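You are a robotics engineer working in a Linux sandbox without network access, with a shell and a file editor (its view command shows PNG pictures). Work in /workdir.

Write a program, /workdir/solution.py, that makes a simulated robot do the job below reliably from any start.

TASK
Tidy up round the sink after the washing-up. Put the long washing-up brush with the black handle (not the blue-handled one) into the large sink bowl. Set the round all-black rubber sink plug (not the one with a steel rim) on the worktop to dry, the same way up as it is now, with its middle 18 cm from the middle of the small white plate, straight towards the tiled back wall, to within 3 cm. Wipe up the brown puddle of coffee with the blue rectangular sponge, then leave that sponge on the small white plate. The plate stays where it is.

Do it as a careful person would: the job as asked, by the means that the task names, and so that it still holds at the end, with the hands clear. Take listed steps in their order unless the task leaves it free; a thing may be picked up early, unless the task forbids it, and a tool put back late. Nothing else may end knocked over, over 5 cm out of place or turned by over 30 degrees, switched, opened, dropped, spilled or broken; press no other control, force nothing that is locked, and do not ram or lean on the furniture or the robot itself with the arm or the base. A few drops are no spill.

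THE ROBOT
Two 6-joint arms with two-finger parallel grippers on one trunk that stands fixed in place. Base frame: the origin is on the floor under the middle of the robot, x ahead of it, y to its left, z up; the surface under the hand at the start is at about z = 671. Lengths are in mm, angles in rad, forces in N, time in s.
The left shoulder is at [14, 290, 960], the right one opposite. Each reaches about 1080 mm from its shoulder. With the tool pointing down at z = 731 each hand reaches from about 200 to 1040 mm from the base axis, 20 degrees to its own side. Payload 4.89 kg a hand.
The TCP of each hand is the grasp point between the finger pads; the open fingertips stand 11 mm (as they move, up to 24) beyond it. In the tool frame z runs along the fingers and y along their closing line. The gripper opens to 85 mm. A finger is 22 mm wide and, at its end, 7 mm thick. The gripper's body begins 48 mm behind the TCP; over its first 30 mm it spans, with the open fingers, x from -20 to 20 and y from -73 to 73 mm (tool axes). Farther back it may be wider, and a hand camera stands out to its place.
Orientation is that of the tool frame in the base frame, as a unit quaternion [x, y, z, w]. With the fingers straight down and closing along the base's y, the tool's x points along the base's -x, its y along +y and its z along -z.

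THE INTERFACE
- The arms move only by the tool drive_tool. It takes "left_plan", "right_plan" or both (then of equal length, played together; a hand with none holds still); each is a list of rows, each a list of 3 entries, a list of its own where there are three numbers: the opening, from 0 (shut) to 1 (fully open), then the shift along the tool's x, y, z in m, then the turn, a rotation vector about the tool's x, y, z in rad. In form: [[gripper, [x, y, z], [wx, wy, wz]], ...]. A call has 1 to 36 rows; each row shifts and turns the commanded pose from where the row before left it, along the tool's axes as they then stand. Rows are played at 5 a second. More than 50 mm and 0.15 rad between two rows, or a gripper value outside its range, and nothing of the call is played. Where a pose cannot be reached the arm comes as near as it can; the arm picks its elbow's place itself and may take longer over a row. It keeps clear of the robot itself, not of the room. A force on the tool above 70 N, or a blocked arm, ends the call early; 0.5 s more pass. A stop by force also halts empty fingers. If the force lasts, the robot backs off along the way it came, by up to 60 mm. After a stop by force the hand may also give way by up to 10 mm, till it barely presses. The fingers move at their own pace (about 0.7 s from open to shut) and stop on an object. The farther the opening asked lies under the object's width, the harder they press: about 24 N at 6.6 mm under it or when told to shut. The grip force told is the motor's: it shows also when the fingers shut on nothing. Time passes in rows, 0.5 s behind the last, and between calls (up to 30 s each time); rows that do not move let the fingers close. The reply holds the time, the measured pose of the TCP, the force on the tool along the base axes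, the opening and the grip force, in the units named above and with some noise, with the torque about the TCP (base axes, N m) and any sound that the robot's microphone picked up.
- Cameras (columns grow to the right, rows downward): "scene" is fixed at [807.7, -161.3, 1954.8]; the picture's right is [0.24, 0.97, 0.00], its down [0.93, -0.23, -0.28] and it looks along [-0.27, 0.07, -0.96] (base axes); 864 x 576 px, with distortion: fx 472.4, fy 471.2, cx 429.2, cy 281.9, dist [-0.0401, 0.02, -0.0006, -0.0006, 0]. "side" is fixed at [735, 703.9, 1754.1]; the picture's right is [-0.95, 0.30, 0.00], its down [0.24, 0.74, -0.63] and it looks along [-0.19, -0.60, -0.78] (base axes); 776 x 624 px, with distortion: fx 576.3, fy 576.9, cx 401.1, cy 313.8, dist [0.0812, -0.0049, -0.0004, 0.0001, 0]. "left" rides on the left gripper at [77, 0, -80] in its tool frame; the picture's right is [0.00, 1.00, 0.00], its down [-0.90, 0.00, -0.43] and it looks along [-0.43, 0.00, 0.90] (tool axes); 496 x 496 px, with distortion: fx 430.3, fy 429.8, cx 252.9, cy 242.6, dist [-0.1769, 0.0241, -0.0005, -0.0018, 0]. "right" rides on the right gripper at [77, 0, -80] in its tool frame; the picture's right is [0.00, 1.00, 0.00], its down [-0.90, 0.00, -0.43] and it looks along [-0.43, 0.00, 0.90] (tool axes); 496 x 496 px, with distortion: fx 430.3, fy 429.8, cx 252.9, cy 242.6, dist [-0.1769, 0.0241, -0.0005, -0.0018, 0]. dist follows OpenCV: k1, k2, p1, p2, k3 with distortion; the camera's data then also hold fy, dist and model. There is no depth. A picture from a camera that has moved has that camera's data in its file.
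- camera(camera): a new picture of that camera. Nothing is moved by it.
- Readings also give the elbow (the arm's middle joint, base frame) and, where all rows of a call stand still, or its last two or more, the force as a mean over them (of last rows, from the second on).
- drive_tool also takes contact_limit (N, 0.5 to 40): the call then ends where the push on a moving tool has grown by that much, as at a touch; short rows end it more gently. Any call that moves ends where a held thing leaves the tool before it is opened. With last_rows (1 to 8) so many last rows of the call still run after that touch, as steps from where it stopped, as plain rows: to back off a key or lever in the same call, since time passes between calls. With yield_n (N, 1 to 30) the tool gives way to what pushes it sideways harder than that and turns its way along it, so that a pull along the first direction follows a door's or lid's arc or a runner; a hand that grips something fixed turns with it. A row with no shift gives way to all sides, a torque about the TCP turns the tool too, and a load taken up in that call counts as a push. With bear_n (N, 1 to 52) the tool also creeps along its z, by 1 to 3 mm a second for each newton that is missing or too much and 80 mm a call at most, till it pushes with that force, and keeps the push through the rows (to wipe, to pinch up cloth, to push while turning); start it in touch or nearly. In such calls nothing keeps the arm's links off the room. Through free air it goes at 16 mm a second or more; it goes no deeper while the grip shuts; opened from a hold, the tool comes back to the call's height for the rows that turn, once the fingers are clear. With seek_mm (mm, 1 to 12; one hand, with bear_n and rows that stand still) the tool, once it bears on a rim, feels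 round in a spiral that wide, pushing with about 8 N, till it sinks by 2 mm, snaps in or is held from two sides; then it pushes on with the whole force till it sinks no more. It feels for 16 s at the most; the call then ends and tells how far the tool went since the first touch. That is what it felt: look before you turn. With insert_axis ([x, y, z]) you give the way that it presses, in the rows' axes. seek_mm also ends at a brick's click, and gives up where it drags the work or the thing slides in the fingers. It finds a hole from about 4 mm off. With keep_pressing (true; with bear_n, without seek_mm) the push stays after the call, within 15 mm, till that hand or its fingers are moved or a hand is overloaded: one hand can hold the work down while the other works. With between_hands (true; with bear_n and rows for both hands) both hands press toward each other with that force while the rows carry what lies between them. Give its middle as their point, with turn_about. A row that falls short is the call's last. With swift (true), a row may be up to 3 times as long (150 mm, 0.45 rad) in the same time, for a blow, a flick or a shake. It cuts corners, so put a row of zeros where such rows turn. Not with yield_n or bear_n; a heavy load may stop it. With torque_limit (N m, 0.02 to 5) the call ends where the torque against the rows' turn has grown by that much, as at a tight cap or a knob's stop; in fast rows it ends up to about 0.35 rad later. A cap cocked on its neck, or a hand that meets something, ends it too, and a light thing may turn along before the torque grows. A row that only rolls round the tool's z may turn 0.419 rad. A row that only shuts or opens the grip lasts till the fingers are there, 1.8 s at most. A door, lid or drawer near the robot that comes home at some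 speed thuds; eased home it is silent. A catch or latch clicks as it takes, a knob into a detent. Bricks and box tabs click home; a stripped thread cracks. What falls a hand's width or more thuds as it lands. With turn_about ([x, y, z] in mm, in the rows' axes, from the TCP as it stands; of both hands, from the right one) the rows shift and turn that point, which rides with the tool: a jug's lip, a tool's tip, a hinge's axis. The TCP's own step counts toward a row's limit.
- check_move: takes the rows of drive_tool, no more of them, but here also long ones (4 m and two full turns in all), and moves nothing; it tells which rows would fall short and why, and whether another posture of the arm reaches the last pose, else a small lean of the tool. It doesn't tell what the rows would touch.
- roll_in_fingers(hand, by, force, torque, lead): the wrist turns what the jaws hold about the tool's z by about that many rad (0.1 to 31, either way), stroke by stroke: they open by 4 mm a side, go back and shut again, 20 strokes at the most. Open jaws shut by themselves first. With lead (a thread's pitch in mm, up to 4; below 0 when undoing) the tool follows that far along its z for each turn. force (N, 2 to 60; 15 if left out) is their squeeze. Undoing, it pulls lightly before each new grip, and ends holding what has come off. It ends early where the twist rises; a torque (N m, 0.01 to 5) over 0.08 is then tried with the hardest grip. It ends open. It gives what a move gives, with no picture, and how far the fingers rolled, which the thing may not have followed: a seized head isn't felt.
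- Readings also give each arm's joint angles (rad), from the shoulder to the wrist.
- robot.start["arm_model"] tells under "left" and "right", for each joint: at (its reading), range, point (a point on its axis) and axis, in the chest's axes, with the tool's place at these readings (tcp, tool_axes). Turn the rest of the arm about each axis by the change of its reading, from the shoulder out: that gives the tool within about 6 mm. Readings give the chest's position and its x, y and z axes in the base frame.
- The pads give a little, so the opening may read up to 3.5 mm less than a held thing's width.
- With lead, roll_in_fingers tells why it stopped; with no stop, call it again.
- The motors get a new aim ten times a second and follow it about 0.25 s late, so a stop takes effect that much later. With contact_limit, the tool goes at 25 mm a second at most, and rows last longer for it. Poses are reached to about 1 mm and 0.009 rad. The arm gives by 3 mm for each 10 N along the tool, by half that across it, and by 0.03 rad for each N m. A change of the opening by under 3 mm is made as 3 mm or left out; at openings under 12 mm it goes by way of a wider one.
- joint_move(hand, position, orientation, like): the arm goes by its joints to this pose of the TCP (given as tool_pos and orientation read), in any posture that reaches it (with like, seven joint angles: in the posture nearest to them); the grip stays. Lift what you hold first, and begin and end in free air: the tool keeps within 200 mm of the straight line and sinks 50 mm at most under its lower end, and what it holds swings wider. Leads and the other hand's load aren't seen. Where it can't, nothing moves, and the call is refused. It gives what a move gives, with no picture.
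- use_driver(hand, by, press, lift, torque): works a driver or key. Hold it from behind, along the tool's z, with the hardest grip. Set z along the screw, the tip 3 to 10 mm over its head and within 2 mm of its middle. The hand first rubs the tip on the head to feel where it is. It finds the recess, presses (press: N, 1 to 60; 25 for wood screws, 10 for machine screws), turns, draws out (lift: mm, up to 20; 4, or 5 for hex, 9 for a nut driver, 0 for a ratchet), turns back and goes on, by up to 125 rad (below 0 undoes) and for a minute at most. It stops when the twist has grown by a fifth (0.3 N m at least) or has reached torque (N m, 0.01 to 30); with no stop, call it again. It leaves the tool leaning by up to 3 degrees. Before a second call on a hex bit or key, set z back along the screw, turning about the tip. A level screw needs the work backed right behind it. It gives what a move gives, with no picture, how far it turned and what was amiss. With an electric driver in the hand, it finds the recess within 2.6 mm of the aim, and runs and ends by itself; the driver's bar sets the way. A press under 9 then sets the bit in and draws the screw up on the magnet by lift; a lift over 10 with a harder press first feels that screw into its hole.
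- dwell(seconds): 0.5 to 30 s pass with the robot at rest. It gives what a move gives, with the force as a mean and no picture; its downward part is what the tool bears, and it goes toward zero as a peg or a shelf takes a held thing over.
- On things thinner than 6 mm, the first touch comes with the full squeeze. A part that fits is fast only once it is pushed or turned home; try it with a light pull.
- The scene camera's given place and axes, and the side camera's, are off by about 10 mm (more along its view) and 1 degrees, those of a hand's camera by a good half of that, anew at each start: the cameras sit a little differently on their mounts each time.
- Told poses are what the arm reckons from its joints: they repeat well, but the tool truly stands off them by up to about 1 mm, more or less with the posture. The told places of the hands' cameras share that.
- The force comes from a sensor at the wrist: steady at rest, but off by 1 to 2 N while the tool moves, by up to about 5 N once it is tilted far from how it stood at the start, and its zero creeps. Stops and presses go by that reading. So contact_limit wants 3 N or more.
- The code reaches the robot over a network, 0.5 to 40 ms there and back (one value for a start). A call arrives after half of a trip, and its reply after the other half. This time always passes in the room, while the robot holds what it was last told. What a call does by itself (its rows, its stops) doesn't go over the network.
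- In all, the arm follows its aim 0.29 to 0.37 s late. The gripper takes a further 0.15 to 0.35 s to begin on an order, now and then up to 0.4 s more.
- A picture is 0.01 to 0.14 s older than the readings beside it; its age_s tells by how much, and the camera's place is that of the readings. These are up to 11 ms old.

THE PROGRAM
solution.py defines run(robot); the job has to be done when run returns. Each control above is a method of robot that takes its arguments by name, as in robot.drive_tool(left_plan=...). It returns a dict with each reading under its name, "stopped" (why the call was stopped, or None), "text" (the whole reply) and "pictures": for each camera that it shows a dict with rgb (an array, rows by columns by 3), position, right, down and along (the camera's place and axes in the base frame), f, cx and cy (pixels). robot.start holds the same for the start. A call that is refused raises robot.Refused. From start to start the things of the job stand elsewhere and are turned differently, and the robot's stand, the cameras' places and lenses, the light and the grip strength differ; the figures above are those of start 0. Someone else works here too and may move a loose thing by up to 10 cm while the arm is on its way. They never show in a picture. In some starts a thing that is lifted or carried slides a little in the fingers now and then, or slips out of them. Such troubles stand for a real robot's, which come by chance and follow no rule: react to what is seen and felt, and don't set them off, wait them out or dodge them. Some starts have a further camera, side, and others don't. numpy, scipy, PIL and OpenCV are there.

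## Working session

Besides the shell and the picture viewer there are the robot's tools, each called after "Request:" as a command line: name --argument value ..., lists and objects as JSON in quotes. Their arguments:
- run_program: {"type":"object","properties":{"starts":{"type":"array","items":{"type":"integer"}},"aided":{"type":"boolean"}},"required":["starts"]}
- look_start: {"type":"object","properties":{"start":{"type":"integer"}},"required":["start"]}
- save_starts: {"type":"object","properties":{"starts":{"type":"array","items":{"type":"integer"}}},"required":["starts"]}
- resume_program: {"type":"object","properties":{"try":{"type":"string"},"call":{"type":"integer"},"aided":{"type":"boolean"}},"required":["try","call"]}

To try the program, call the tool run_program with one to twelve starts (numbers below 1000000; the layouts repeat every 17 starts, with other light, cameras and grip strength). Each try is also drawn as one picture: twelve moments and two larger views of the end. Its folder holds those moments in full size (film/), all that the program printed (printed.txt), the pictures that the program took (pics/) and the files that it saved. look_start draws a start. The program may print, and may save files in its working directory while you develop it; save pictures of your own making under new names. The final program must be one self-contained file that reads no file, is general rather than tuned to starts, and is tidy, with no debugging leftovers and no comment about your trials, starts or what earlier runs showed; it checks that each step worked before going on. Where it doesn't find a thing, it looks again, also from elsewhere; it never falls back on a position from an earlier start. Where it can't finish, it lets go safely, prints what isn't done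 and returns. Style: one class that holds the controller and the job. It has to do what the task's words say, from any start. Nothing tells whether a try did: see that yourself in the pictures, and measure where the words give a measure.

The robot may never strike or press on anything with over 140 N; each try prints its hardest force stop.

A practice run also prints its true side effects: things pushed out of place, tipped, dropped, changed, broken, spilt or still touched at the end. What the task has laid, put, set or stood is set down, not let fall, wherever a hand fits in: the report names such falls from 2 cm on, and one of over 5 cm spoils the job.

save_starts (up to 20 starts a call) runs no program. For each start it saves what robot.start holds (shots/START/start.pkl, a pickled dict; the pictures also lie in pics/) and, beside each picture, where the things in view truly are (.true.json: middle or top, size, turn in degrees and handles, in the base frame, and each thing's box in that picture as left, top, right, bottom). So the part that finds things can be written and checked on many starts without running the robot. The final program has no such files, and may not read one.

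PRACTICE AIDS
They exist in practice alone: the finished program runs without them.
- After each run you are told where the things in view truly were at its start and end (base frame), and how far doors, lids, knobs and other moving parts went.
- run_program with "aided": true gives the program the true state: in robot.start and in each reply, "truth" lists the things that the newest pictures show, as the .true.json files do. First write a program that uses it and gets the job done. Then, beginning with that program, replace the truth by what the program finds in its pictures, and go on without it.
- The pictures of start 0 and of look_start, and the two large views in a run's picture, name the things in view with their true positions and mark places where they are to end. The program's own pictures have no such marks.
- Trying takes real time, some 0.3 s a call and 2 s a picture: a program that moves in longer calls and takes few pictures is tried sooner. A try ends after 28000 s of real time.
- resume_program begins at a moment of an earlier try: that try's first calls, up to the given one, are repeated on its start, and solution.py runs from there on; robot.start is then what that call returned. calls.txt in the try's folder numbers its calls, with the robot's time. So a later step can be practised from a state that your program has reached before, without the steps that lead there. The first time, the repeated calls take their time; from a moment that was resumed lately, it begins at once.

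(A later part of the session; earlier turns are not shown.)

View /workdir/dev/z.png

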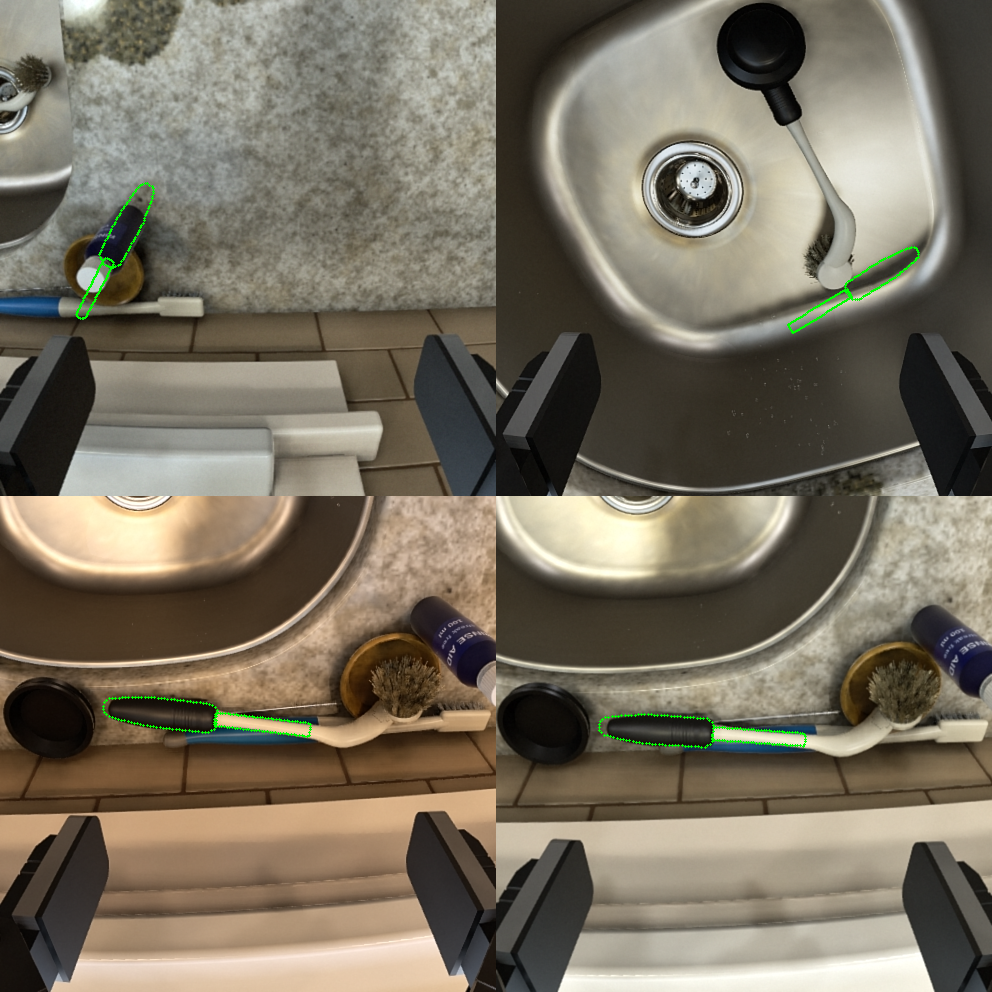

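```bash
cd /workdir && ls -R src dev | head -50 && wc -l src/*.py && cat src/a_head.py src/b_image.py
```

```text
dev:
C0.pkl
aided.py
brief.py
calib.py
drops.py
early.py
explore1.py
explore2.py
explore3.py
explore4.py
falls.py
faults.py
kin.py
lib.py
load.py
m0.png
m1.png
m2.png
m_brush.png
m_plate.png
m_plug.png
m_sponge.png
mk.sh
mkd.sh
mont.py
off.py
summ.py
tr.sh
trace.py
z.png
z2.png

src:
a_head.py
b_image.py
c1_room.py
c2_things.py
d_motion.py
e_look.py
f_job.py
  123 src/a_head.py
   86 src/b_image.py
   93 src/c1_room.py
  213 src/c2_things.py
  240 src/d_motion.py
  125 src/e_look.py
  434 src/f_job.py
 1314 total
"""Tidy up round the sink: brush into the large bowl, plug behind the plate, coffee wiped up.

Lengths are in mm and angles in rad. Loose things are found with the hand cameras; the fitted
furniture is modelled relative to the large bowl, which is found in the pictures as well.
"""
import itertools
import math

import cv2
import numpy as np
from scipy.optimize import least_squares
from scipy.spatial.transform import Rotation

UP = np.array([0.0, 0.0, 1.0])
HANDS = ("right", "left")
JOINTS = [0, 1, 3, 4, 5, 6]
FULL_OPENING = 85.0
FINGERTIP = 23.0                      # how far nearly shut fingers stand beyond the TCP
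HAND_CAMERA = np.array([77.0, 0.0, -80.0])
MARGIN = 15.0                         # least gap that a planned motion keeps

# Furniture: x runs towards the back wall and y to the left, from the middle of the large bowl.
WORKTOP = 910.0
BOWL_RIM = WORKTOP - 36
BOWL_FLOOR = WORKTOP - 242
BOWL_HALF = np.array([232.0, 219.0])
BOWL_CORNERS = (123.0, 167.0)         # radii at the front and at the back
DRAIN = np.array([67.0, -8.0])
FRONT_EDGE, BACK_WALL, LEFT_END = -326.0, 316.0, 915.0
SILL = ((266, -3000, WORKTOP + 198), (900, 530, WORKTOP + 258))
WINDOW_FRAME = ((287, -3000, WORKTOP + 115), (900, 630, 3000))
TAP = [(220, -227, WORKTOP), (220, -227, WORKTOP + 380), (190, -227, WORKTOP + 450),
       (124, -227, WORKTOP + 478), (58, -227, WORKTOP + 450), (28, -227, WORKTOP + 380),
       (10, -227, WORKTOP + 282)]
TALL_THINGS = [((183, 279), 22, 137), ((229, 835), 58, 230)]   # axis, radius, height
FIRST_LOOK = {"brush": (240, 70), "plug": (240, -40), "plate": (-170, 640),
              "sponge": (-170, 370), "coffee": (-130, 370)}

PLUG_RADIUS, PLUG_HEIGHT = 42.5, 28.0
PLUG_TO_PLATE = 180.0
PLATE_RADIUS, PLATE_HEIGHT, PLATE_FLOOR = 99.0, 20.0, 6.0
SPONGE_SIZE = (88.0, 63.0, 26.0)
SPONGE_GRIP = 27.0                    # height of the TCP over the sponge's foot
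BRUSH_GRIP = 58.0                     # from the handle to the balance point on the shaft


def other_than(hand):
    return HANDS[1 - HANDS.index(hand)]


def unit(vector):
    vector = np.asarray(vector, float)
    return vector / np.linalg.norm(vector, axis=-1, keepdims=True)


def heading(angle):
    return np.array([math.cos(angle), math.sin(angle), 0.0])


def bearing(vector):
    return math.atan2(vector[1], vector[0])


def wrap(angle):
    return (angle + math.pi) % (2 * math.pi) - math.pi


def turn(angle):
    return Rotation.from_rotvec(UP * angle).as_matrix()


def at_height(point, z):
    return np.array([point[0], point[1], z], float)


def leaning(towards, lean):
    """The direction of fingers that point down, leaning towards a bearing."""
    return heading(towards) * math.sin(lean) - UP * math.cos(lean)


def tool_frame(yaw, pointing=-UP):
    """Tool axes (columns) with the fingers along `pointing` and the camera facing `yaw`."""
    axis = np.cross(-UP, pointing)
    tilt = Rotation.from_quat([*axis, 1 - pointing[2]]).as_matrix()
    return tilt @ turn(yaw) @ np.diag([-1.0, 1.0, -1.0])


def yaw_of(frame):
    spin = tool_frame(0.0, frame[:, 2]).T @ frame[:, 0]
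    return math.atan2(-spin[1], spin[0])


def support(point):
    """The level of what a thing at this point lies on."""
    return BOWL_FLOOR if point[2] < BOWL_RIM else WORKTOP


def bowl_distance(points):
    """Signed distance from the large bowl's rim (furniture axes); negative inside."""
    points = np.asarray(points, float)[..., :2]
    radius = np.where(points[..., 0] > 0, BOWL_CORNERS[1], BOWL_CORNERS[0])
    excess = np.abs(points) - BOWL_HALF + radius[..., None]
    return np.linalg.norm(np.maximum(excess, 0), axis=-1) + np.minimum(excess.max(-1), 0) - radius


def box_distance(points, low, high):
    excess = np.maximum(np.array(low) - points, points - np.array(high))
    return np.linalg.norm(np.maximum(excess, 0), axis=1) + np.minimum(excess.max(1), 0)


def edge_distance(beside, above):
    return np.where((beside > 0) & (above > 0), np.hypot(beside, above), np.maximum(beside, above))


def post_distance(points, axis, radius, top):
    beside = np.linalg.norm(points[:, :2] - np.asarray(axis)[:2], axis=1) - radius
    return edge_distance(beside, points[:, 2] - top)


def line_distance(points, start, end):
    start, step = np.asarray(start, float), np.subtract(end, start)
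    share = np.clip((points - start) @ step / (step @ step), 0, 1)
    return np.linalg.norm(points - start - share[:, None] * step, axis=1)


# ---------------------------------------------------------------------------- camera geometry

def camera_axes(picture):
    return np.array([picture["right"], picture["down"], picture["along"]], float)


def lens(picture):
    matrix = np.array([[picture["f"], 0, picture["cx"]],
                       [0, picture.get("fy", picture["f"]), picture["cy"]], [0, 0, 1.0]])
    return matrix, np.array(picture.get("dist", np.zeros(5)), float)


def remounted(picture, mount):
    """The picture with its camera shifted and turned, in the camera's own axes, by `mount`."""
    axes = camera_axes(picture)
    right, down, along = Rotation.from_rotvec(mount[3:]).as_matrix() @ axes
    return dict(picture, position=picture["position"] + mount[:3] @ axes,
                right=right, down=down, along=along)


def project(picture, points):
    """Pixels of base-frame points; points out of the lens's field land far outside the picture."""
    seen = (np.asarray(points, float) - picture["position"]) @ camera_axes(picture).T
    matrix, (k1, k2, p1, p2, k3) = lens(picture)
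    depth = np.maximum(seen[..., 2], 1e-3)
    x, y = seen[..., 0] / depth, seen[..., 1] / depth
    r2 = x * x + y * y
    gain = 1 + r2 * (k1 + r2 * (k2 + r2 * k3))
    u = x * gain + 2 * p1 * x * y + p2 * (r2 + 2 * x * x)
    v = y * gain + p1 * (r2 + 2 * y * y) + 2 * p2 * x * y
    pixels = np.stack([u, v], -1) * matrix.diagonal()[:2] + matrix[:2, 2]
    return np.where((r2 < 1.8)[..., None], pixels, -1e4)


def onto_level(picture, points, z):
    """Where the lines of sight through `points` meet the level z."""
    rays = np.asarray(points, float) - picture["position"]
    return picture["position"] + rays * ((z - picture["position"][2]) / rays[..., 2:])


def sample(picture, points):
    """Colours seen at a grid of base-frame points, and which of them are in view."""
    pixels = project(picture, points).astype(np.float32)
    colours = cv2.remap(picture["rgb"].astype(np.float32), pixels, None, cv2.INTER_LINEAR,
                        borderMode=cv2.BORDER_REPLICATE)
    free = picture.get("free", np.ones(picture["rgb"].shape[:2], np.uint8))
    return colours, cv2.remap(free, pixels, None, cv2.INTER_NEAREST) > 0


def level_grid(centre, reach, step, z):
    """A level square of points; rows run along x and columns along y."""
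    offsets = np.arange(-reach, reach + step / 2, step)
    return np.stack(np.broadcast_arrays(centre[0] + offsets[:, None], centre[1] + offsets, z), -1)


def blur(image, sigma):
    return cv2.GaussianBlur(np.asarray(image, np.float32), (0, 0), sigma)


def shrink(mask, size):
    return cv2.erode(mask.astype(np.uint8), np.ones((size, size), np.uint8)) > 0


def log_grey(colours):
    return np.log(colours.mean(-1) + 12)


def finger_mask(picture, opening, mount=np.zeros(6)):
    """1 where the hand's own fingers leave a hand camera's view free."""
    free = np.ones(picture["rgb"].shape[:2], np.uint8)
    half = opening / 2 - 2
    tip = 13 + (FINGERTIP - 10) * math.sqrt(max(0.0, 1 - (opening / FULL_OPENING) ** 2))
    pad = itertools.product((-13, 13), (half, half + 13), (tip, -18))
    links = itertools.product((-20, 20), (half, 75), (tip - 43, -50))
    camera = remounted({"position": HAND_CAMERA, "right": (0, 1, 0), "down": (-0.902, 0, -0.431),
                        "along": (-0.431, 0, 0.902)}, mount)
    for part in (np.array(list(pad)), np.array(list(links))):
        for side in (1, -1):
            seen = (part * (1, side, 1) - camera["position"]) @ camera_axes(camera).T
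            plane = seen[:, :2] / seen[:, 2:]
            plane /= 1 + 0.12 * np.minimum((plane ** 2).sum(1, keepdims=True), 1)
            pixels = plane * picture["f"] + (picture["cx"], picture["cy"])
            cv2.fillConvexPoly(free, cv2.convexHull(pixels.astype(np.int32)), 0)
    return cv2.erode(free, np.ones((31, 31), np.uint8))
```

```bash
cd /workdir && cat src/c1_room.py src/c2_things.py
```

```text
# ---------------------------------------------------------------------------- seeing the room

def fit_mount(pictures, centre):
    """How a hand camera sits on its mount, from the stone's grain as several pictures show it
    round `centre`. None if the grain can't be matched."""
    grid = level_grid(centre, 170, 1.0, WORKTOP)
    maps = []
    for picture in pictures:
        colours, seen = sample(picture, grid)
        grey = log_grey(colours)
        maps.append((blur(grey, 1.0) - blur(grey, 6.0), shrink(seen, 9)))
    pairs = []
    for (i, (first, first_seen)), (j, (second, second_seen)) in itertools.combinations(enumerate(maps), 2):
        points = []
        for row, column in itertools.product(range(40, 301, 20), repeat=2):
            patch = np.s_[row - 15:row + 16, column - 15:column + 16]
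            window = np.s_[row - 40:row + 41, column - 40:column + 41]
            if not (first_seen[patch].all() and second_seen[patch].all()):
                continue
            match = cv2.matchTemplate(second[window], first[patch], cv2.TM_CCOEFF_NORMED)
            peak, score = best_cell(match)
            if score > 0.6:
                points.append([grid[row, column], grid[row, column] + np.r_[peak - 25, 0]])
        if len(points) >= 8:
            pairs.append((i, j, np.array(points)))
    if len(pairs) < 3:
        return None

    def mismatch(guess):
        landed = []
        for i, j, points in pairs:
            ends = []
            for picture, target in ((pictures[i], points[:, 0]), (pictures[j], points[:, 1])):
                moved = remounted(picture, guess[:6])
                rays = (target - picture["position"]) @ camera_axes(picture).T @ camera_axes(moved)
                ends.append(onto_level(moved, moved["position"] + rays, WORKTOP + guess[6]))
            landed.append((ends[0] - ends[1])[:, :2].ravel())
        return np.concatenate(landed + [guess * (0.1, 0.1, 0.1, 50, 50, 50, 0.1)])

    guess = np.zeros(7)
    for loss, scale in (("soft_l1", 1.0), ("cauchy", 0.5)):
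        fit = least_squares(mismatch, guess, loss=loss, f_scale=scale, x_scale=[1] * 3 + [0.003] * 3 + [1])
        guess = fit.x
    return guess[:6] if np.median(np.abs(fit.fun)) < 0.8 else None


def best_cell(scores):
    """Row and column of the highest score, to a fraction of a cell, and that score."""
    cell = np.array(np.unravel_index(np.argmax(scores), scores.shape))
    peak = cell.astype(float)
    for axis, step in enumerate(np.eye(2, dtype=int)):
        if 0 < cell[axis] < scores.shape[axis] - 1:
            before, here, after = (scores[tuple(cell + k * step)] for k in (-1, 0, 1))
            peak[axis] += 0.5 * (before - after) / min(before - 2 * here + after, -1e-9)
    return peak, float(scores[tuple(cell)])


def bowl_scores(picture, centre, reach, step, angle=0.0):
    """For each place round `centre`, how well the bowl's bright rim and dark wall fit there."""
    size = 260 // step * step
    colours, seen = sample(picture, level_grid(centre, reach + size, step, BOWL_RIM))
    slope = np.dstack(np.gradient(blur(log_grey(colours), 1.0), step))
    slope *= (shrink(seen, 5) / (np.linalg.norm(slope, axis=2) + 0.02))[..., None]
    distance = bowl_distance(level_grid((0, 0), size, step, 0) @ turn(angle))
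    weight = np.exp(-0.5 * (distance / step) ** 2)
    outward = np.dstack(np.gradient(distance, step)) * (weight / weight.sum())[..., None]
    return cv2.matchTemplate(slope.astype(np.float32), outward.astype(np.float32), cv2.TM_CCORR)


def rough_bowl(pictures):
    """The large bowl's middle to a few cm, by the vote of cameras that aren't yet calibrated."""
    centre, reach, step = np.array([630.0, -250.0]), 300, 5
    votes = 0.0
    for picture in pictures:
        scores = np.maximum(bowl_scores(picture, centre, reach, step), 0) ** 2
        votes = votes + blur(cv2.dilate(scores, np.ones((5, 5))), 2.0)
    peak, score = best_cell(votes)
    return at_height(centre - reach + peak * step, 0) if score > 0.04 else None


def fine_bowl(pictures, near):
    """The large bowl's middle and the bearing of the back wall, from calibrated pictures."""
    reach, step = 60, 2
    angles = np.radians(np.arange(-6, 6.1, 1.0))
    fits = [best_cell(sum(bowl_scores(picture, near, reach, step, angle) for picture in pictures))
            for angle in angles]
    index, score = best_cell(np.array([[fit[1] for fit in fits]]))
    if score < 0.2 * len(pictures):
        return None
    peak = fits[round(index[1])][0]
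    return at_height(near[:2] - reach + peak * step, 0), float(np.interp(index[1], range(len(angles)), angles))


# ---------------------------------------------------------------------------- seeing the things
# A thing is made of convex parts, each with a measure of colour that is higher inside it than
# beside it. Its pose is (x, y, z, yaw, pitch): of the middle of its foot, or of the brush's neck.

def lightness(colours):
    return colours.mean(-1) / 100


def darkness(colours):
    return -lightness(colours)


def blueness(colours):
    return np.log((colours[..., 2] + 10) / (colours[..., 0] + 10))


def lathe(*profile):
    """Points of an upright round body, from (radius, height) pairs."""
    angles = np.linspace(0, 2 * math.pi, 48, endpoint=False)
    return np.array([radius * heading(angle) + height * UP for radius, height in profile for angle in angles])


def rounded_block(length, width, height, radius):
    corners = lathe((radius, radius / 2), (radius, height - radius / 2), (radius / 2, height))
    return corners + np.sign(corners + 1e-6) * (length / 2 - radius, width / 2 - radius, 0)


def shade(inside, beside, percentile):
    return np.percentile(lightness(inside), percentile) / (np.median(lightness(beside)) + 0.01)


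def tint(inside, beside):
    return np.percentile(blueness(inside), 25) - np.median(blueness(beside))


HANDLE = lathe((5, -103), (8, -99), (10.7, -84), (13, -64), (13.4, -49), (13, -6), (9, 0))[:, ::-1]
SHAFT = lathe((6, 0), (6, 85))[:, ::-1]
PLUG = lathe((36, 0), (PLUG_RADIUS, 18), (PLUG_RADIUS, PLUG_HEIGHT))
PLATE = lathe((60, 0), (PLATE_RADIUS, PLATE_HEIGHT))
SPONGE = rounded_block(*SPONGE_SIZE, 5)

# rest: height of the pose over the support; slack: how far height, yaw and pitch may stray in a
# fit; fit: least share of each part's outline on edges; colour: a test of the colours inside and
# beside the first part.
THINGS = {
    "brush": {"parts": [(HANDLE, darkness), (SHAFT, lightness)], "rest": 22, "slack": (4, 0.3, 0.1),
              "yaws": np.arange(48) * math.pi / 24, "fit": (0.55, 0.3),
              "colour": lambda *bands: shade(*bands, 25) < 0.35 and tint(*bands) < 0.25},
    "plug": {"parts": [(PLUG, darkness)], "rest": 0, "slack": (0, 0, 0), "yaws": [0.0], "fit": 0.42,
             "colour": lambda *bands: shade(*bands, 25) < 0.19 and shade(*bands, 85) < 0.85},
    "plate": {"parts": [(PLATE, lightness)], "rest": 0, "slack": (0, 0, 0), "yaws": [0.0], "fit": 0.62,
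              "colour": lambda *bands: shade(*bands, 25) > 1.0},
    "sponge": {"parts": [(SPONGE, blueness)], "rest": 0, "slack": (3, 0.3, 0),
               "yaws": np.arange(12) * math.pi / 12, "fit": 0.68,
               "colour": lambda *bands: tint(*bands) > 0.15},
}


def placed(points, pose):
    return pose[:3] + points @ Rotation.from_euler("ZY", (pose[3], -pose[4])).as_matrix().T


def outline(picture, body, pose, count=80):
    """Evenly spaced points of a body's outline in a picture, and their outward normals there."""
    pixels = project(picture, placed(body, pose))
    ahead = np.flatnonzero(pixels[:, 0] > -1e4)
    if len(ahead) < 24:
        return np.zeros((0, 3)), np.zeros((0, 2))
    hull = ahead[cv2.convexHull(pixels[ahead].astype(np.float32), returnPoints=False)[:, 0]]
    hull = np.r_[hull, hull[0]]
    steps = np.diff(pixels[hull], axis=0)
    lengths = np.linalg.norm(steps, axis=1)
    marks = np.interp((np.arange(count) + 0.5) / count * lengths.sum(), np.r_[0, lengths.cumsum()],
                      range(len(hull)))
    index = marks.astype(int)
    share = (marks - index)[:, None]
    return (body[hull[index]] * (1 - share) + body[hull[index + 1]] * share,
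            unit(steps[index]) @ np.array([[0, -1], [1, 0]]))


def nearest_edges(picture, measure, pixels, normals, reach):
    """How far along each normal the measure falls most steeply, and where that could be seen."""
    offsets = np.arange(-reach, reach + 0.25, 0.5)
    lines = (pixels[:, None] + offsets[:, None] * normals[:, None]).astype(np.float32)
    fall = -np.gradient(cv2.remap(measure, lines, None, cv2.INTER_LINEAR), axis=1)
    seen = cv2.remap(picture["free"], lines, None, cv2.INTER_NEAREST).all(1)
    return offsets[np.argmax(fall * (1 - 0.4 * (offsets / reach) ** 2), axis=1)], seen


def fit_outline(pictures, parts, guess, slack):
    """The pose near `guess` that fits a thing's outline to the edges in the pictures; `slack`
    tells how far each value may stray. Also, for each part, the share of its outline in view
    and the share of that which lies on an edge."""
    guess, slack = np.asarray(guess, float), np.asarray(slack, float)
    views = [(picture, part, body, blur(measure(picture["rgb"].astype(np.float32)), 1.2))
             for picture in pictures for part, (body, measure) in enumerate(parts)]
    pose, strayed = guess, np.zeros(5)
    for reach, tolerance in ((14, 4), (10, 2.5), (6, 1.5), (4, 0.8), (7, None)):
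        matches = []
        for picture, part, body, image in views:
            points, normals = outline(picture, body, pose)
            if len(points):
                scale = picture["f"] / np.linalg.norm(pose[:3] - picture["position"])
                pixels = project(picture, placed(points, pose))
                offsets, seen = nearest_edges(picture, image, pixels, normals, max(reach * scale, 4))
                edges = pixels + offsets[:, None] * normals
                matches.append((picture, part, points[seen], normals[seen] / scale, edges[seen]))

        def misses(trial):
            return [((project(picture, placed(points, trial)) - edges) * normals).sum(1)
                    for picture, _, points, normals, edges in matches]

        if not matches:
            return pose, np.zeros(len(parts)), np.zeros(len(parts))
        if tolerance:
            strayed = least_squares(lambda stray: np.concatenate(misses(guess + stray * slack) + [stray]),
                                    strayed, bounds=(-3, 3), loss="cauchy", f_scale=tolerance, max_nfev=15).x
            pose = guess + strayed * slack
    in_view, on_edge = np.zeros(len(parts)), np.zeros(len(parts))
    for match, miss in zip(matches, misses(pose)):
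        in_view[match[1]] += len(miss)
        on_edge[match[1]] += (np.abs(miss) < 1.8).sum()
    return pose, in_view / (80 * len(pictures)), on_edge / np.maximum(in_view, 1)


def likely_places(picture, parts, level, yaws, allowed, count=3):
    """Poses at a level where a thing's plan fits the edges in a picture best."""
    step, reach, size = 4, 400, 112
    centre = onto_level(picture, picture["position"] + picture["along"], level)
    colours, seen = sample(picture, level_grid(centre, reach + size, step, level))
    slopes = []
    for _, measure in parts:
        slope = np.dstack(np.gradient(blur(measure(colours), 1.0), step))
        slopes.append(slope * (shrink(seen, 5) / (np.linalg.norm(slope, axis=2) + 0.01))[..., None])
    scores = []
    for yaw in yaws:
        score = 0.0
        for (body, _), slope in zip(parts, slopes):
            plan = np.zeros((2 * size // step + 1,) * 2, np.float32)
            corners = ((body @ turn(yaw).T)[:, 1::-1] + size) / step * 16
            cv2.fillConvexPoly(plan, cv2.convexHull(corners.astype(np.int32)), 1.0, shift=4)
            edge = np.dstack(np.gradient(blur(plan, 0.8)))
            edge /= np.linalg.norm(edge, axis=2).sum()
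            score = score + cv2.matchTemplate(slope.astype(np.float32), edge, cv2.TM_CCORR)
        scores.append(score / len(parts))
    grid = level_grid(centre, reach, step, level)
    best = np.where(allowed(grid), np.max(scores, axis=0), 0)
    places = []
    while len(places) < count and best.max() > 0.2:
        cell = np.unravel_index(np.argmax(best), best.shape)
        places.append((grid[cell], yaws[np.argmax([score[cell] for score in scores])]))
        best[np.linalg.norm(grid - grid[cell], axis=2) < 30] = 0
    return places


def inside_and_beside(picture, body, pose):
    """Colours seen just inside a body's outline and just outside it."""
    points, normals = outline(picture, body, pose)
    if not len(points):
        return points, points
    pixels = project(picture, placed(points, pose))
    scale = picture["f"] / np.linalg.norm(pose[:3] - picture["position"])
    bands = []
    for offsets in (np.arange(-12, -2), np.arange(4, 14)):
        lines = (pixels[:, None] + scale * offsets[:, None] * normals[:, None]).astype(np.float32)
        seen = cv2.remap(picture["free"], lines, None, cv2.INTER_NEAREST) > 0
        bands.append(cv2.remap(picture["rgb"], lines, None, cv2.INTER_LINEAR)[seen].astype(float))
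    return bands


def recognise(pictures, name, guess, least_in_view=0.6):
    """A thing's pose near `guess` and how well it fits there, or None if it isn't there."""
    thing, found = THINGS[name], []
    slack = np.r_[20, 20, thing["slack"]] + 1e-4
    shifts = [(0, 0, 0), (4, 4, 0), (4, -4, 0), (-4, 4, 0), (-4, -4, 0)]
    if len(pictures) > 1:
        slack[[2, 4]] = 15, 0.2
        shifts += [(0, 0, 15), (0, 0, -12)]
    elif guess[2] < BOWL_RIM:
        slack[2] = max(slack[2], 3)
    for shift in shifts:
        pose, in_view, on_edge = fit_outline(pictures, thing["parts"], guess + np.r_[shift, 0, 0], slack)
        bands = inside_and_beside(pictures[-1], thing["parts"][0][0], pose)
        if in_view[0] < least_in_view or min(map(len, bands)) < 20 or not thing["colour"](*bands):
            if not any(shift):
                return None
        elif np.all(on_edge >= thing["fit"]):
            found.append((pose, float(in_view @ on_edge)))
    return best_fit(found)


def best_fit(fits):
    return max(filter(None, fits), key=lambda fit: fit[1], default=None)


def shows_dome(picture, plug):
    """Whether a plug shows its glossy domed underside instead of the even floor of its cup."""
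    grid = level_grid(plug, 14, 1.5, plug[2] + 16)
    grey = blur(log_grey(sample(picture, grid)[0]), 1.5)
    return np.ptp(np.percentile(grey, (5, 95))) > 0.6


def brown_patches(picture, grid, allowed):
    """Where a grid on the worktop is redder than the stone, and where it is in view."""
    colours, seen = sample(picture, grid)
    colours = blur(colours, 1.0)
    seen &= allowed
    if not seen.any():
        return seen, seen
    redness = np.log((colours[..., 0] + 25) / (colours[..., 1] + 25))
    return seen & (redness - np.median(redness[seen]) > 0.11) & (colours[..., 0] > 40), seen
```

```bash
cd /workdir && cat src/d_motion.py src/e_look.py
```

```text
class SinkTidier:
    """The controller of both arms and the job."""

    def __init__(self, robot):
        self.robot = robot
        self.reading = robot.start
        self.models = {hand: self.arm_model(hand) for hand in HANDS}
        self.opening = {hand: min(self.width(hand), FULL_OPENING) for hand in HANDS}
        self.load = dict.fromkeys(HANDS)           # balls round what a hand holds, in tool axes
        self.mount = {hand: np.zeros(6) for hand in HANDS}
        self.bowl, self.wall_bearing = None, 0.0
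        self.last_picture = None
        self.seen = {}                             # where each thing was last seen or let go
        self.brush_laid = False                    # set down by hand, not fallen
        self.puddle = None                         # the points that the coffee covered

    # ------------------------------------------------------------------------ state

    def pose(self, hand):
        return (np.array(self.reading[hand + "_tool_pos"], float),
                Rotation.from_quat(self.reading[hand + "_orientation"]).as_matrix())

    def joints(self, hand):
        return np.array(self.reading[hand + "_joint angles"], float)[JOINTS]

    def width(self, hand):
        return float(self.reading[hand + "_gripper_width"])

    def place(self, x, y, z=WORKTOP):
        """A point of the furniture in the base frame."""
        return at_height(self.bowl + turn(self.wall_bearing) @ (x, y, 0), z)

    def local(self, points):
        """Base-frame points in the furniture's axes."""
        return (np.asarray(points, float) - self.bowl) @ turn(self.wall_bearing)

    def in_bowl(self, points, inset=0.0):
        return bowl_distance(self.local(points)) < -inset

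    def on_worktop(self, points, inset=0.0):
        local = self.local(points)
        return ((bowl_distance(local) > inset)
                & (local[..., 0] > FRONT_EDGE + inset) & (local[..., 0] < BACK_WALL - inset)
                & (local[..., 1] > -BOWL_HALF[1]) & (local[..., 1] < LEFT_END - inset))

    def open_worktop(self, points):
        """The worktop without the strip along the wall, where things stand."""
        return self.on_worktop(points, 3) & (self.local(points)[..., 0] < BACK_WALL - 140)

    # ------------------------------------------------------------------------ kinematics

    def arm_model(self, hand):
        told = self.robot.start["arm_model"][hand]
        origin = np.array(self.robot.start["chest position"], float)
        chest = np.array(self.robot.start["chest axes"], float)
        return {"at": np.array(told["at"])[JOINTS], "range": np.array(told["range"])[JOINTS],
                "points": origin + np.array(told["point"])[JOINTS] @ chest,
                "axes": unit(np.array(told["axis"])[JOINTS] @ chest),
                "tcp": origin + np.array(told["tcp"]) @ chest,
                "frame": Rotation.from_matrix((np.array(told["tool_axes"]) @ chest).T).as_matrix()}

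    def forward(self, hand, joints):
        """The tool's pose, and each joint's point and axis."""
        model = self.models[hand]
        turns = Rotation.from_rotvec(model["axes"] * (joints - model["at"])[:, None]).as_matrix()
        rotation, shift, points, axes = np.eye(3), np.zeros(3), [], []
        for point, axis, joint_turn in zip(model["points"], model["axes"], turns):
            points.append(rotation @ point + shift)
            axes.append(rotation @ axis)
            rotation = rotation @ joint_turn
            shift = points[-1] - rotation @ point
        return (rotation @ model["tcp"] + shift, rotation @ model["frame"],
                np.array(points), np.array(axes))

    def inverse(self, hand, position, frame, joints):
        """Joint angles near `joints` that give a pose well inside the arm's range, or None."""
        low, high = self.models[hand]["range"].T + np.array([[0.2], [-0.2]])
        for _ in range(25):
            tcp, now, points, axes = self.forward(hand, joints)
            error = np.r_[(position - tcp) / 300, Rotation.from_matrix(frame @ now.T).as_rotvec()]
            if np.linalg.norm(error) < 2e-3:
                return joints if abs(math.sin(joints[4])) > 0.35 else None
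            jacobian = np.r_[np.cross(axes, tcp - points).T / 300, axes.T]
            step = jacobian.T @ np.linalg.solve(jacobian @ jacobian.T + 1e-3 * np.eye(6), error)
            joints = np.clip(joints + step * min(1, 0.5 / np.abs(step).max()), low, high)
        return None

    def balls(self, hand, joints, opening):
        """Balls (x, y, z, radius) that enclose the arm from the elbow on."""
        tcp, frame, (_, _, elbow, wrist1, wrist2, wrist3), _ = self.forward(hand, joints)
        pointing = frame[:, 2]
        links = [(elbow, wrist1, 12), (wrist1 - 25 * unit(wrist2 - wrist1), wrist2, 5),
                 (wrist2 - 25 * unit(wrist3 - wrist2), wrist3, 5),
                 (wrist3 - 25 * pointing, tcp - 105 * pointing, 6)]
        arm = np.vstack([np.linspace(start, end, count) for start, end, count in links])
        tool = [(85, 0, -95, 30)]
        for side in (1, -1):                       # the fingers may come closer than the margin
            tool += [(0, side * (opening / 4 + 32), -62, 20), (0, side * (opening / 2 + 14), -25, 8),
                     (0, side * (opening / 2 + 4), 5, -5)]
        tool = np.array(tool, float)
        if self.load[hand] is not None:
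            tool = np.vstack([tool, self.load[hand]])
        return np.vstack([np.c_[arm, np.full(len(arm), 45.0)],
                          np.c_[tcp + tool[:, :3] @ frame.T, tool[:, 3]]])

    def gap(self, hand, joints, opening):
        """Least distance from the arm to the furniture, tall things and the other arm."""
        balls = self.balls(hand, joints, opening)
        points = self.local(balls[:, :3])
        above = points[:, 2] - WORKTOP
        inside = -bowl_distance(points) - 4 + 0.06 * np.minimum(above, 0)
        distances = [edge_distance(inside, above), points[:, 2] - BOWL_FLOOR, BACK_WALL - points[:, 0],
                     box_distance(points, *SILL), box_distance(points, *WINDOW_FRAME)]
        distances += [line_distance(points, a, b) - 25 for a, b in zip(TAP, TAP[1:])]
        distances += [post_distance(points, axis, radius + 5, WORKTOP + height)
                      for axis, radius, height in TALL_THINGS]
        if "plate" in self.seen:
            distances.append(post_distance(balls[:, :3], self.seen["plate"], PLATE_RADIUS,
                                           WORKTOP + PLATE_FLOOR))
        other = other_than(hand)
        others = self.balls(other, self.joints(other), self.opening[other])
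        distances.append((np.linalg.norm(balls[:, None, :3] - others[:, :3], axis=2)
                          - others[:, 3]).min(1) - 30)
        return float((np.min(distances, axis=0) - balls[:, 3]).min())

    def reach_bearing(self, hand, position):
        return bearing(position - self.models[hand]["points"][0])

    def room(self, hand, poses, opening):
        """Least gap over a series of poses; -inf where one is out of reach or winds up the wrist."""
        model = self.models[hand]
        joints, least = model["at"].copy(), math.inf
        pan = self.reach_bearing(hand, poses[0][0]) - self.reach_bearing(hand, model["tcp"])
        joints[0] += pan * model["axes"][0, 2]
        for position, frame in poses:
            joints = self.inverse(hand, position, frame, joints)
            if joints is None or abs(wrap(yaw_of(frame) - self.reach_bearing(hand, position))) > 2.8:
                return -math.inf
            least = min(least, self.gap(hand, joints, opening))
        return least

    def choose(self, hand, options, opening, wanted=30.0):
        """Of several series of poses, in order of preference, the first with room to spare,
        else the roomiest that keeps the margin, else None."""
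        best, best_room = None, MARGIN
        for poses in options:
            room = self.room(hand, poses, opening)
            if room >= wanted:
                return poses
            if room > best_room + 1:
                best, best_room = poses, room
        return best

    # ------------------------------------------------------------------------ motion

    def line(self, hand, start, end, step):
        """Poses along a straight line, turning the way that keeps the wrist in its range."""
        yaws = []
        for position, frame in (start, end):
            ahead = self.reach_bearing(hand, position)
            yaws.append(ahead + wrap(yaw_of(frame) - ahead))
        swing = abs(yaws[1] - yaws[0]) + np.linalg.norm(end[1][:, 2] - start[1][:, 2])
        count = max(1, math.ceil(max(np.linalg.norm(end[0] - start[0]) / step, swing / 0.12)))
        return [(start[0] + share * (end[0] - start[0]),
                 tool_frame(yaws[0] + share * (yaws[1] - yaws[0]),
                            unit(start[1][:, 2] + share * (end[1][:, 2] - start[1][:, 2]))))
                for share in np.arange(1, count + 1) / count]

    def play(self, hand, poses, **options):
        """Drive through poses; gives the reason of a stop, or None."""
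        for first in range(0, len(poses), 36):
            position, frame = self.pose(hand)
            rows = []
            for next_position, next_frame in poses[first:first + 36]:
                rows.append([self.opening[hand] / FULL_OPENING,
                             (frame.T @ (next_position - position) / 1000).tolist(),
                             Rotation.from_matrix(frame.T @ next_frame).as_rotvec().tolist()])
                position, frame = next_position, next_frame
            self.reading = self.robot.drive_tool(**{hand + "_plan": rows}, **options)
            if self.reading["stopped"]:
                return self.reading["stopped"]
        return None

    def slide(self, hand, position, frame=None, step=25.0, **options):
        """A short straight move whose room has been checked by the caller."""
        start = self.pose(hand)
        end = (np.asarray(position, float), start[1] if frame is None else frame)
        return self.play(hand, self.line(hand, start, end, step), **options)

    def settle(self, hand, position, frame):
        """Take out what is left between the hand and a pose it should stand at."""
        if np.linalg.norm(self.pose(hand)[0] - position) > 1.2:
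            self.slide(hand, position, frame)

    def route(self, hand, position, frame):
        """A free way to a pose: straight if there is one, else over a point in between."""
        start, end = self.pose(hand), (position, frame)
        middle = (start[0] + position) / 2
        top = max(start[0][2], position[2])
        front = at_height(self.place(-190, self.local(middle)[1]), max(top, WORKTOP + 150))
        detours = [[], [(at_height(start[0], top + 30), start[1]), (at_height(position, top + 30), frame)],
                   [((middle + front) / 2, start[1])], [((middle + front) / 2, frame)],
                   [(front, frame)], [(front, start[1])], [(middle + 120 * UP, frame)],
                   [(at_height(self.place(-190, self.local(start[0])[1]), front[2]), start[1]),
                    (at_height(self.place(-190, self.local(position)[1]), front[2]), frame)]]
        detours += [[(start[0] + 60 * heading(k * math.pi / 4) + rise * UP, start[1])]
                    for rise in (0, -20) for k in range(8)]
        joints, opening = self.joints(hand), self.opening[hand]
        wanted = min(2 * MARGIN, self.gap(hand, joints, opening) - 2, self.room(hand, [end], opening) - 2)
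        best, best_room = None, min(wanted, MARGIN / 2) - 1
        for detour in detours:
            stops = [start] + detour + [end]
            poses = [pose for a, b in zip(stops, stops[1:]) for pose in self.line(hand, a, b, 40.0)]
            room = self.room(hand, poses, opening)
            if room >= wanted and room > -math.inf:
                return poses
            if room > best_room:
                best, best_room = poses, room
        return best

    def travel(self, hand, position, frame):
        """Go to a pose through free air; False if the hand didn't get there."""
        poses = self.route(hand, position, frame)
        if poses is None or self.play(hand, poses + poses[-1:]):
            return False
        return np.linalg.norm(self.pose(hand)[0] - position) < 8

    def set_jaws(self, hand, opening):
        if abs(opening - self.opening[hand]) > 1:
            self.opening[hand] = opening
            row = [opening / FULL_OPENING, [0, 0, 0], [0, 0, 0]]
            self.reading = self.robot.drive_tool(**{hand + "_plan": [row]})

    def park(self, hand):
        """Draw an empty hand back, high and near its own shoulder."""
        spot = (390.0, -300.0, WORKTOP + 300) if hand == "right" else (350.0, 430.0, WORKTOP + 330)
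        if self.load[hand] is None and np.linalg.norm(self.pose(hand)[0] - spot) > 20:
            self.travel(hand, np.array(spot), tool_frame(0.0))

    # ------------------------------------------------------------------------ looking

    def shoot(self, hand):
        picture = dict(self.robot.camera(camera=hand)["pictures"][hand])
        picture["free"] = finger_mask(picture, self.width(hand), self.mount[hand])
        self.last_picture = remounted(picture, self.mount[hand])
        return self.last_picture

    def look(self, hand, target, distance, yaw, lean=0.0):
        """A picture of a place from about this distance and yaw, or None if there is no way."""
        ahead = self.reach_bearing(hand, target)
        self.set_jaws(hand, FULL_OPENING)
        sight = unit((-0.3, 0, 1))
        options = []
        for farther, swing, more in itertools.product((1, 1.25, 0.8), (0, 0.5, -0.5), (0, 0.2, 0.4, 0.6)):
            frame = tool_frame(yaw + swing, leaning(ahead, lean + more))
            options.append([(target - frame @ (HAND_CAMERA + farther * distance * sight), frame)])
        if self.room(hand, options[0], FULL_OPENING) < 2 * MARGIN:
            self.park(other_than(hand))
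        view = self.choose(hand, options, FULL_OPENING)
        if view is None or not self.travel(hand, *view[0]):
            return None
        return self.shoot(hand)

    def nearer_hand(self, point):
        return "left" if self.local(point)[1] > BOWL_HALF[1] else "right"

    def detect(self, picture, name):
        """The pose of a thing that lies on the worktop or in the large bowl, or None."""
        thing, fits = THINGS[name], []
        floors = {WORKTOP: lambda grid: self.on_worktop(grid, -50 if name == "brush" else -10)}
        if name != "plate":
            floors[BOWL_FLOOR] = lambda grid: self.in_bowl(grid, 20)
        for floor, allowed in floors.items():
            for point, yaw in likely_places(picture, thing["parts"], floor + 22, thing["yaws"], allowed):
                guess = np.r_[at_height(point, floor + thing["rest"]), yaw, 0]
                fits.append(recognise([picture], name, guess, 0.85 if name == "brush" else 0.6))
        fit = best_fit(fits)
        return None if fit is None else fit[0]

    def detect_puddle(self, picture):
        """Points of the largest solid brown patch on the open worktop, if all of it is in view."""
        centre = onto_level(picture, picture["position"] + picture["along"], WORKTOP)
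        grid = level_grid(centre, 360, 2.0, WORKTOP)
        brown, seen = brown_patches(picture, grid, self.open_worktop(grid))
        square = np.ones((7, 7), np.uint8)
        solid = cv2.morphologyEx(cv2.morphologyEx(brown.astype(np.uint8), cv2.MORPH_CLOSE, square[:3, :3]),
                                 cv2.MORPH_OPEN, square)
        count, labels, sizes, _ = cv2.connectedComponentsWithStats(solid)
        if count < 2 or sizes[1:, 4].max() < 250:
            return None
        patch = labels == 1 + np.argmax(sizes[1:, 4])
        around = cv2.dilate(patch.astype(np.uint8), square, iterations=2) > 0
        return None if (around & ~seen & self.open_worktop(grid)).any() else grid[around & brown]

    def find(self, name):
        """Look for a thing where it was last seen, then all over the work area, from several sides."""
        zones = [self.place(x, y) for x, y in ((240, 40), (-160, 370), (-160, 700), (130, 420),
                                               (110, 700), (-240, 0))]
        zones.append(self.place(0, 0, BOWL_FLOOR))
        near = self.seen.get(name, self.place(*FIRST_LOOK[name]))
        zones.sort(key=lambda zone: np.linalg.norm(zone - near))
        views = [(near, 400 if near[2] > BOWL_RIM else 480, 0.0)]
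        views += [(zone, 480, swing) for swing in (0.0, 1.2, -1.2) for zone in zones]
        for target, distance, swing in views:
            hand = self.nearer_hand(target)
            if self.load[hand] is not None:
                hand = other_than(hand)
            picture = self.look(hand, target, distance, self.wall_bearing + swing)
            if picture is not None:
                found = self.detect_puddle(picture) if name == "coffee" else self.detect(picture, name)
                if found is not None:
                    self.seen[name] = np.atleast_2d(found).mean(0)[:3]
                    return found
        raise RuntimeError(f"the {name} is nowhere to be seen")

    def is_at(self, hand, name, pose):
        """Whether a close look shows a thing still lying where it was measured."""
        picture = self.shoot(hand)
        fit = recognise([picture], name, pose, 0.25)
        return fit is not None and np.linalg.norm(onto_level(picture, fit[0][:3], pose[2]) - pose[:3]) < 7

    def calibrate(self, hand):
        """Learn how a hand's camera sits on its mount, from views of the bare worktop."""
        side = 1 if hand == "left" else -1
        for x, y in ((20, 400), (-60, 360), (60, 450)):
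            centre = self.place(x, y)
            ahead = self.reach_bearing(hand, centre)
            views = ((270, 0.0, 0.45), (250, -1.2 * side, 0.0), (360, 0.0, 0.0), (250, 1.2 * side, 0.3))
            pictures = [self.look(hand, centre, distance, ahead + swing, lean)
                        for distance, swing, lean in views]
            mount = fit_mount([picture for picture in pictures if picture is not None], centre)
            if mount is not None:
                self.mount[hand] = mount
                return
        raise RuntimeError(f"the {hand} hand's camera could not be calibrated")

    def survey(self):
        """Find the furniture and calibrate both hand cameras."""
        pictures = {name: dict(picture) for name, picture in self.robot.start["pictures"].items()}
        for _ in range(3):
            for hand in HANDS:
                pictures[hand]["free"] = finger_mask(pictures[hand], self.width(hand))
            self.bowl = rough_bowl(pictures.values())
            if self.bowl is not None:
                break
            for hand in HANDS:
                self.slide(hand, self.pose(hand)[0] + (-40, 0, 30), contact_limit=10)
            pictures = {name: dict(self.robot.camera(camera=name)["pictures"][name]) for name in pictures}
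        else:
            raise RuntimeError("the sink is nowhere to be seen")
        for hand in reversed(HANDS):
            self.calibrate(hand)
            if hand == "left":
                self.park(hand)
        pictures = []
        for yaw in (0.0, 1.5, -1.2):
            picture = self.look("right", self.place(0, 30, BOWL_RIM), 460, yaw)
            pictures += [] if picture is None else [picture]
            fit = fine_bowl(pictures, self.bowl) if len(pictures) > 1 else None
            if fit is not None:
                self.bowl, self.wall_bearing = fit
                return
        raise RuntimeError("the rim of the large bowl could not be made out")
```

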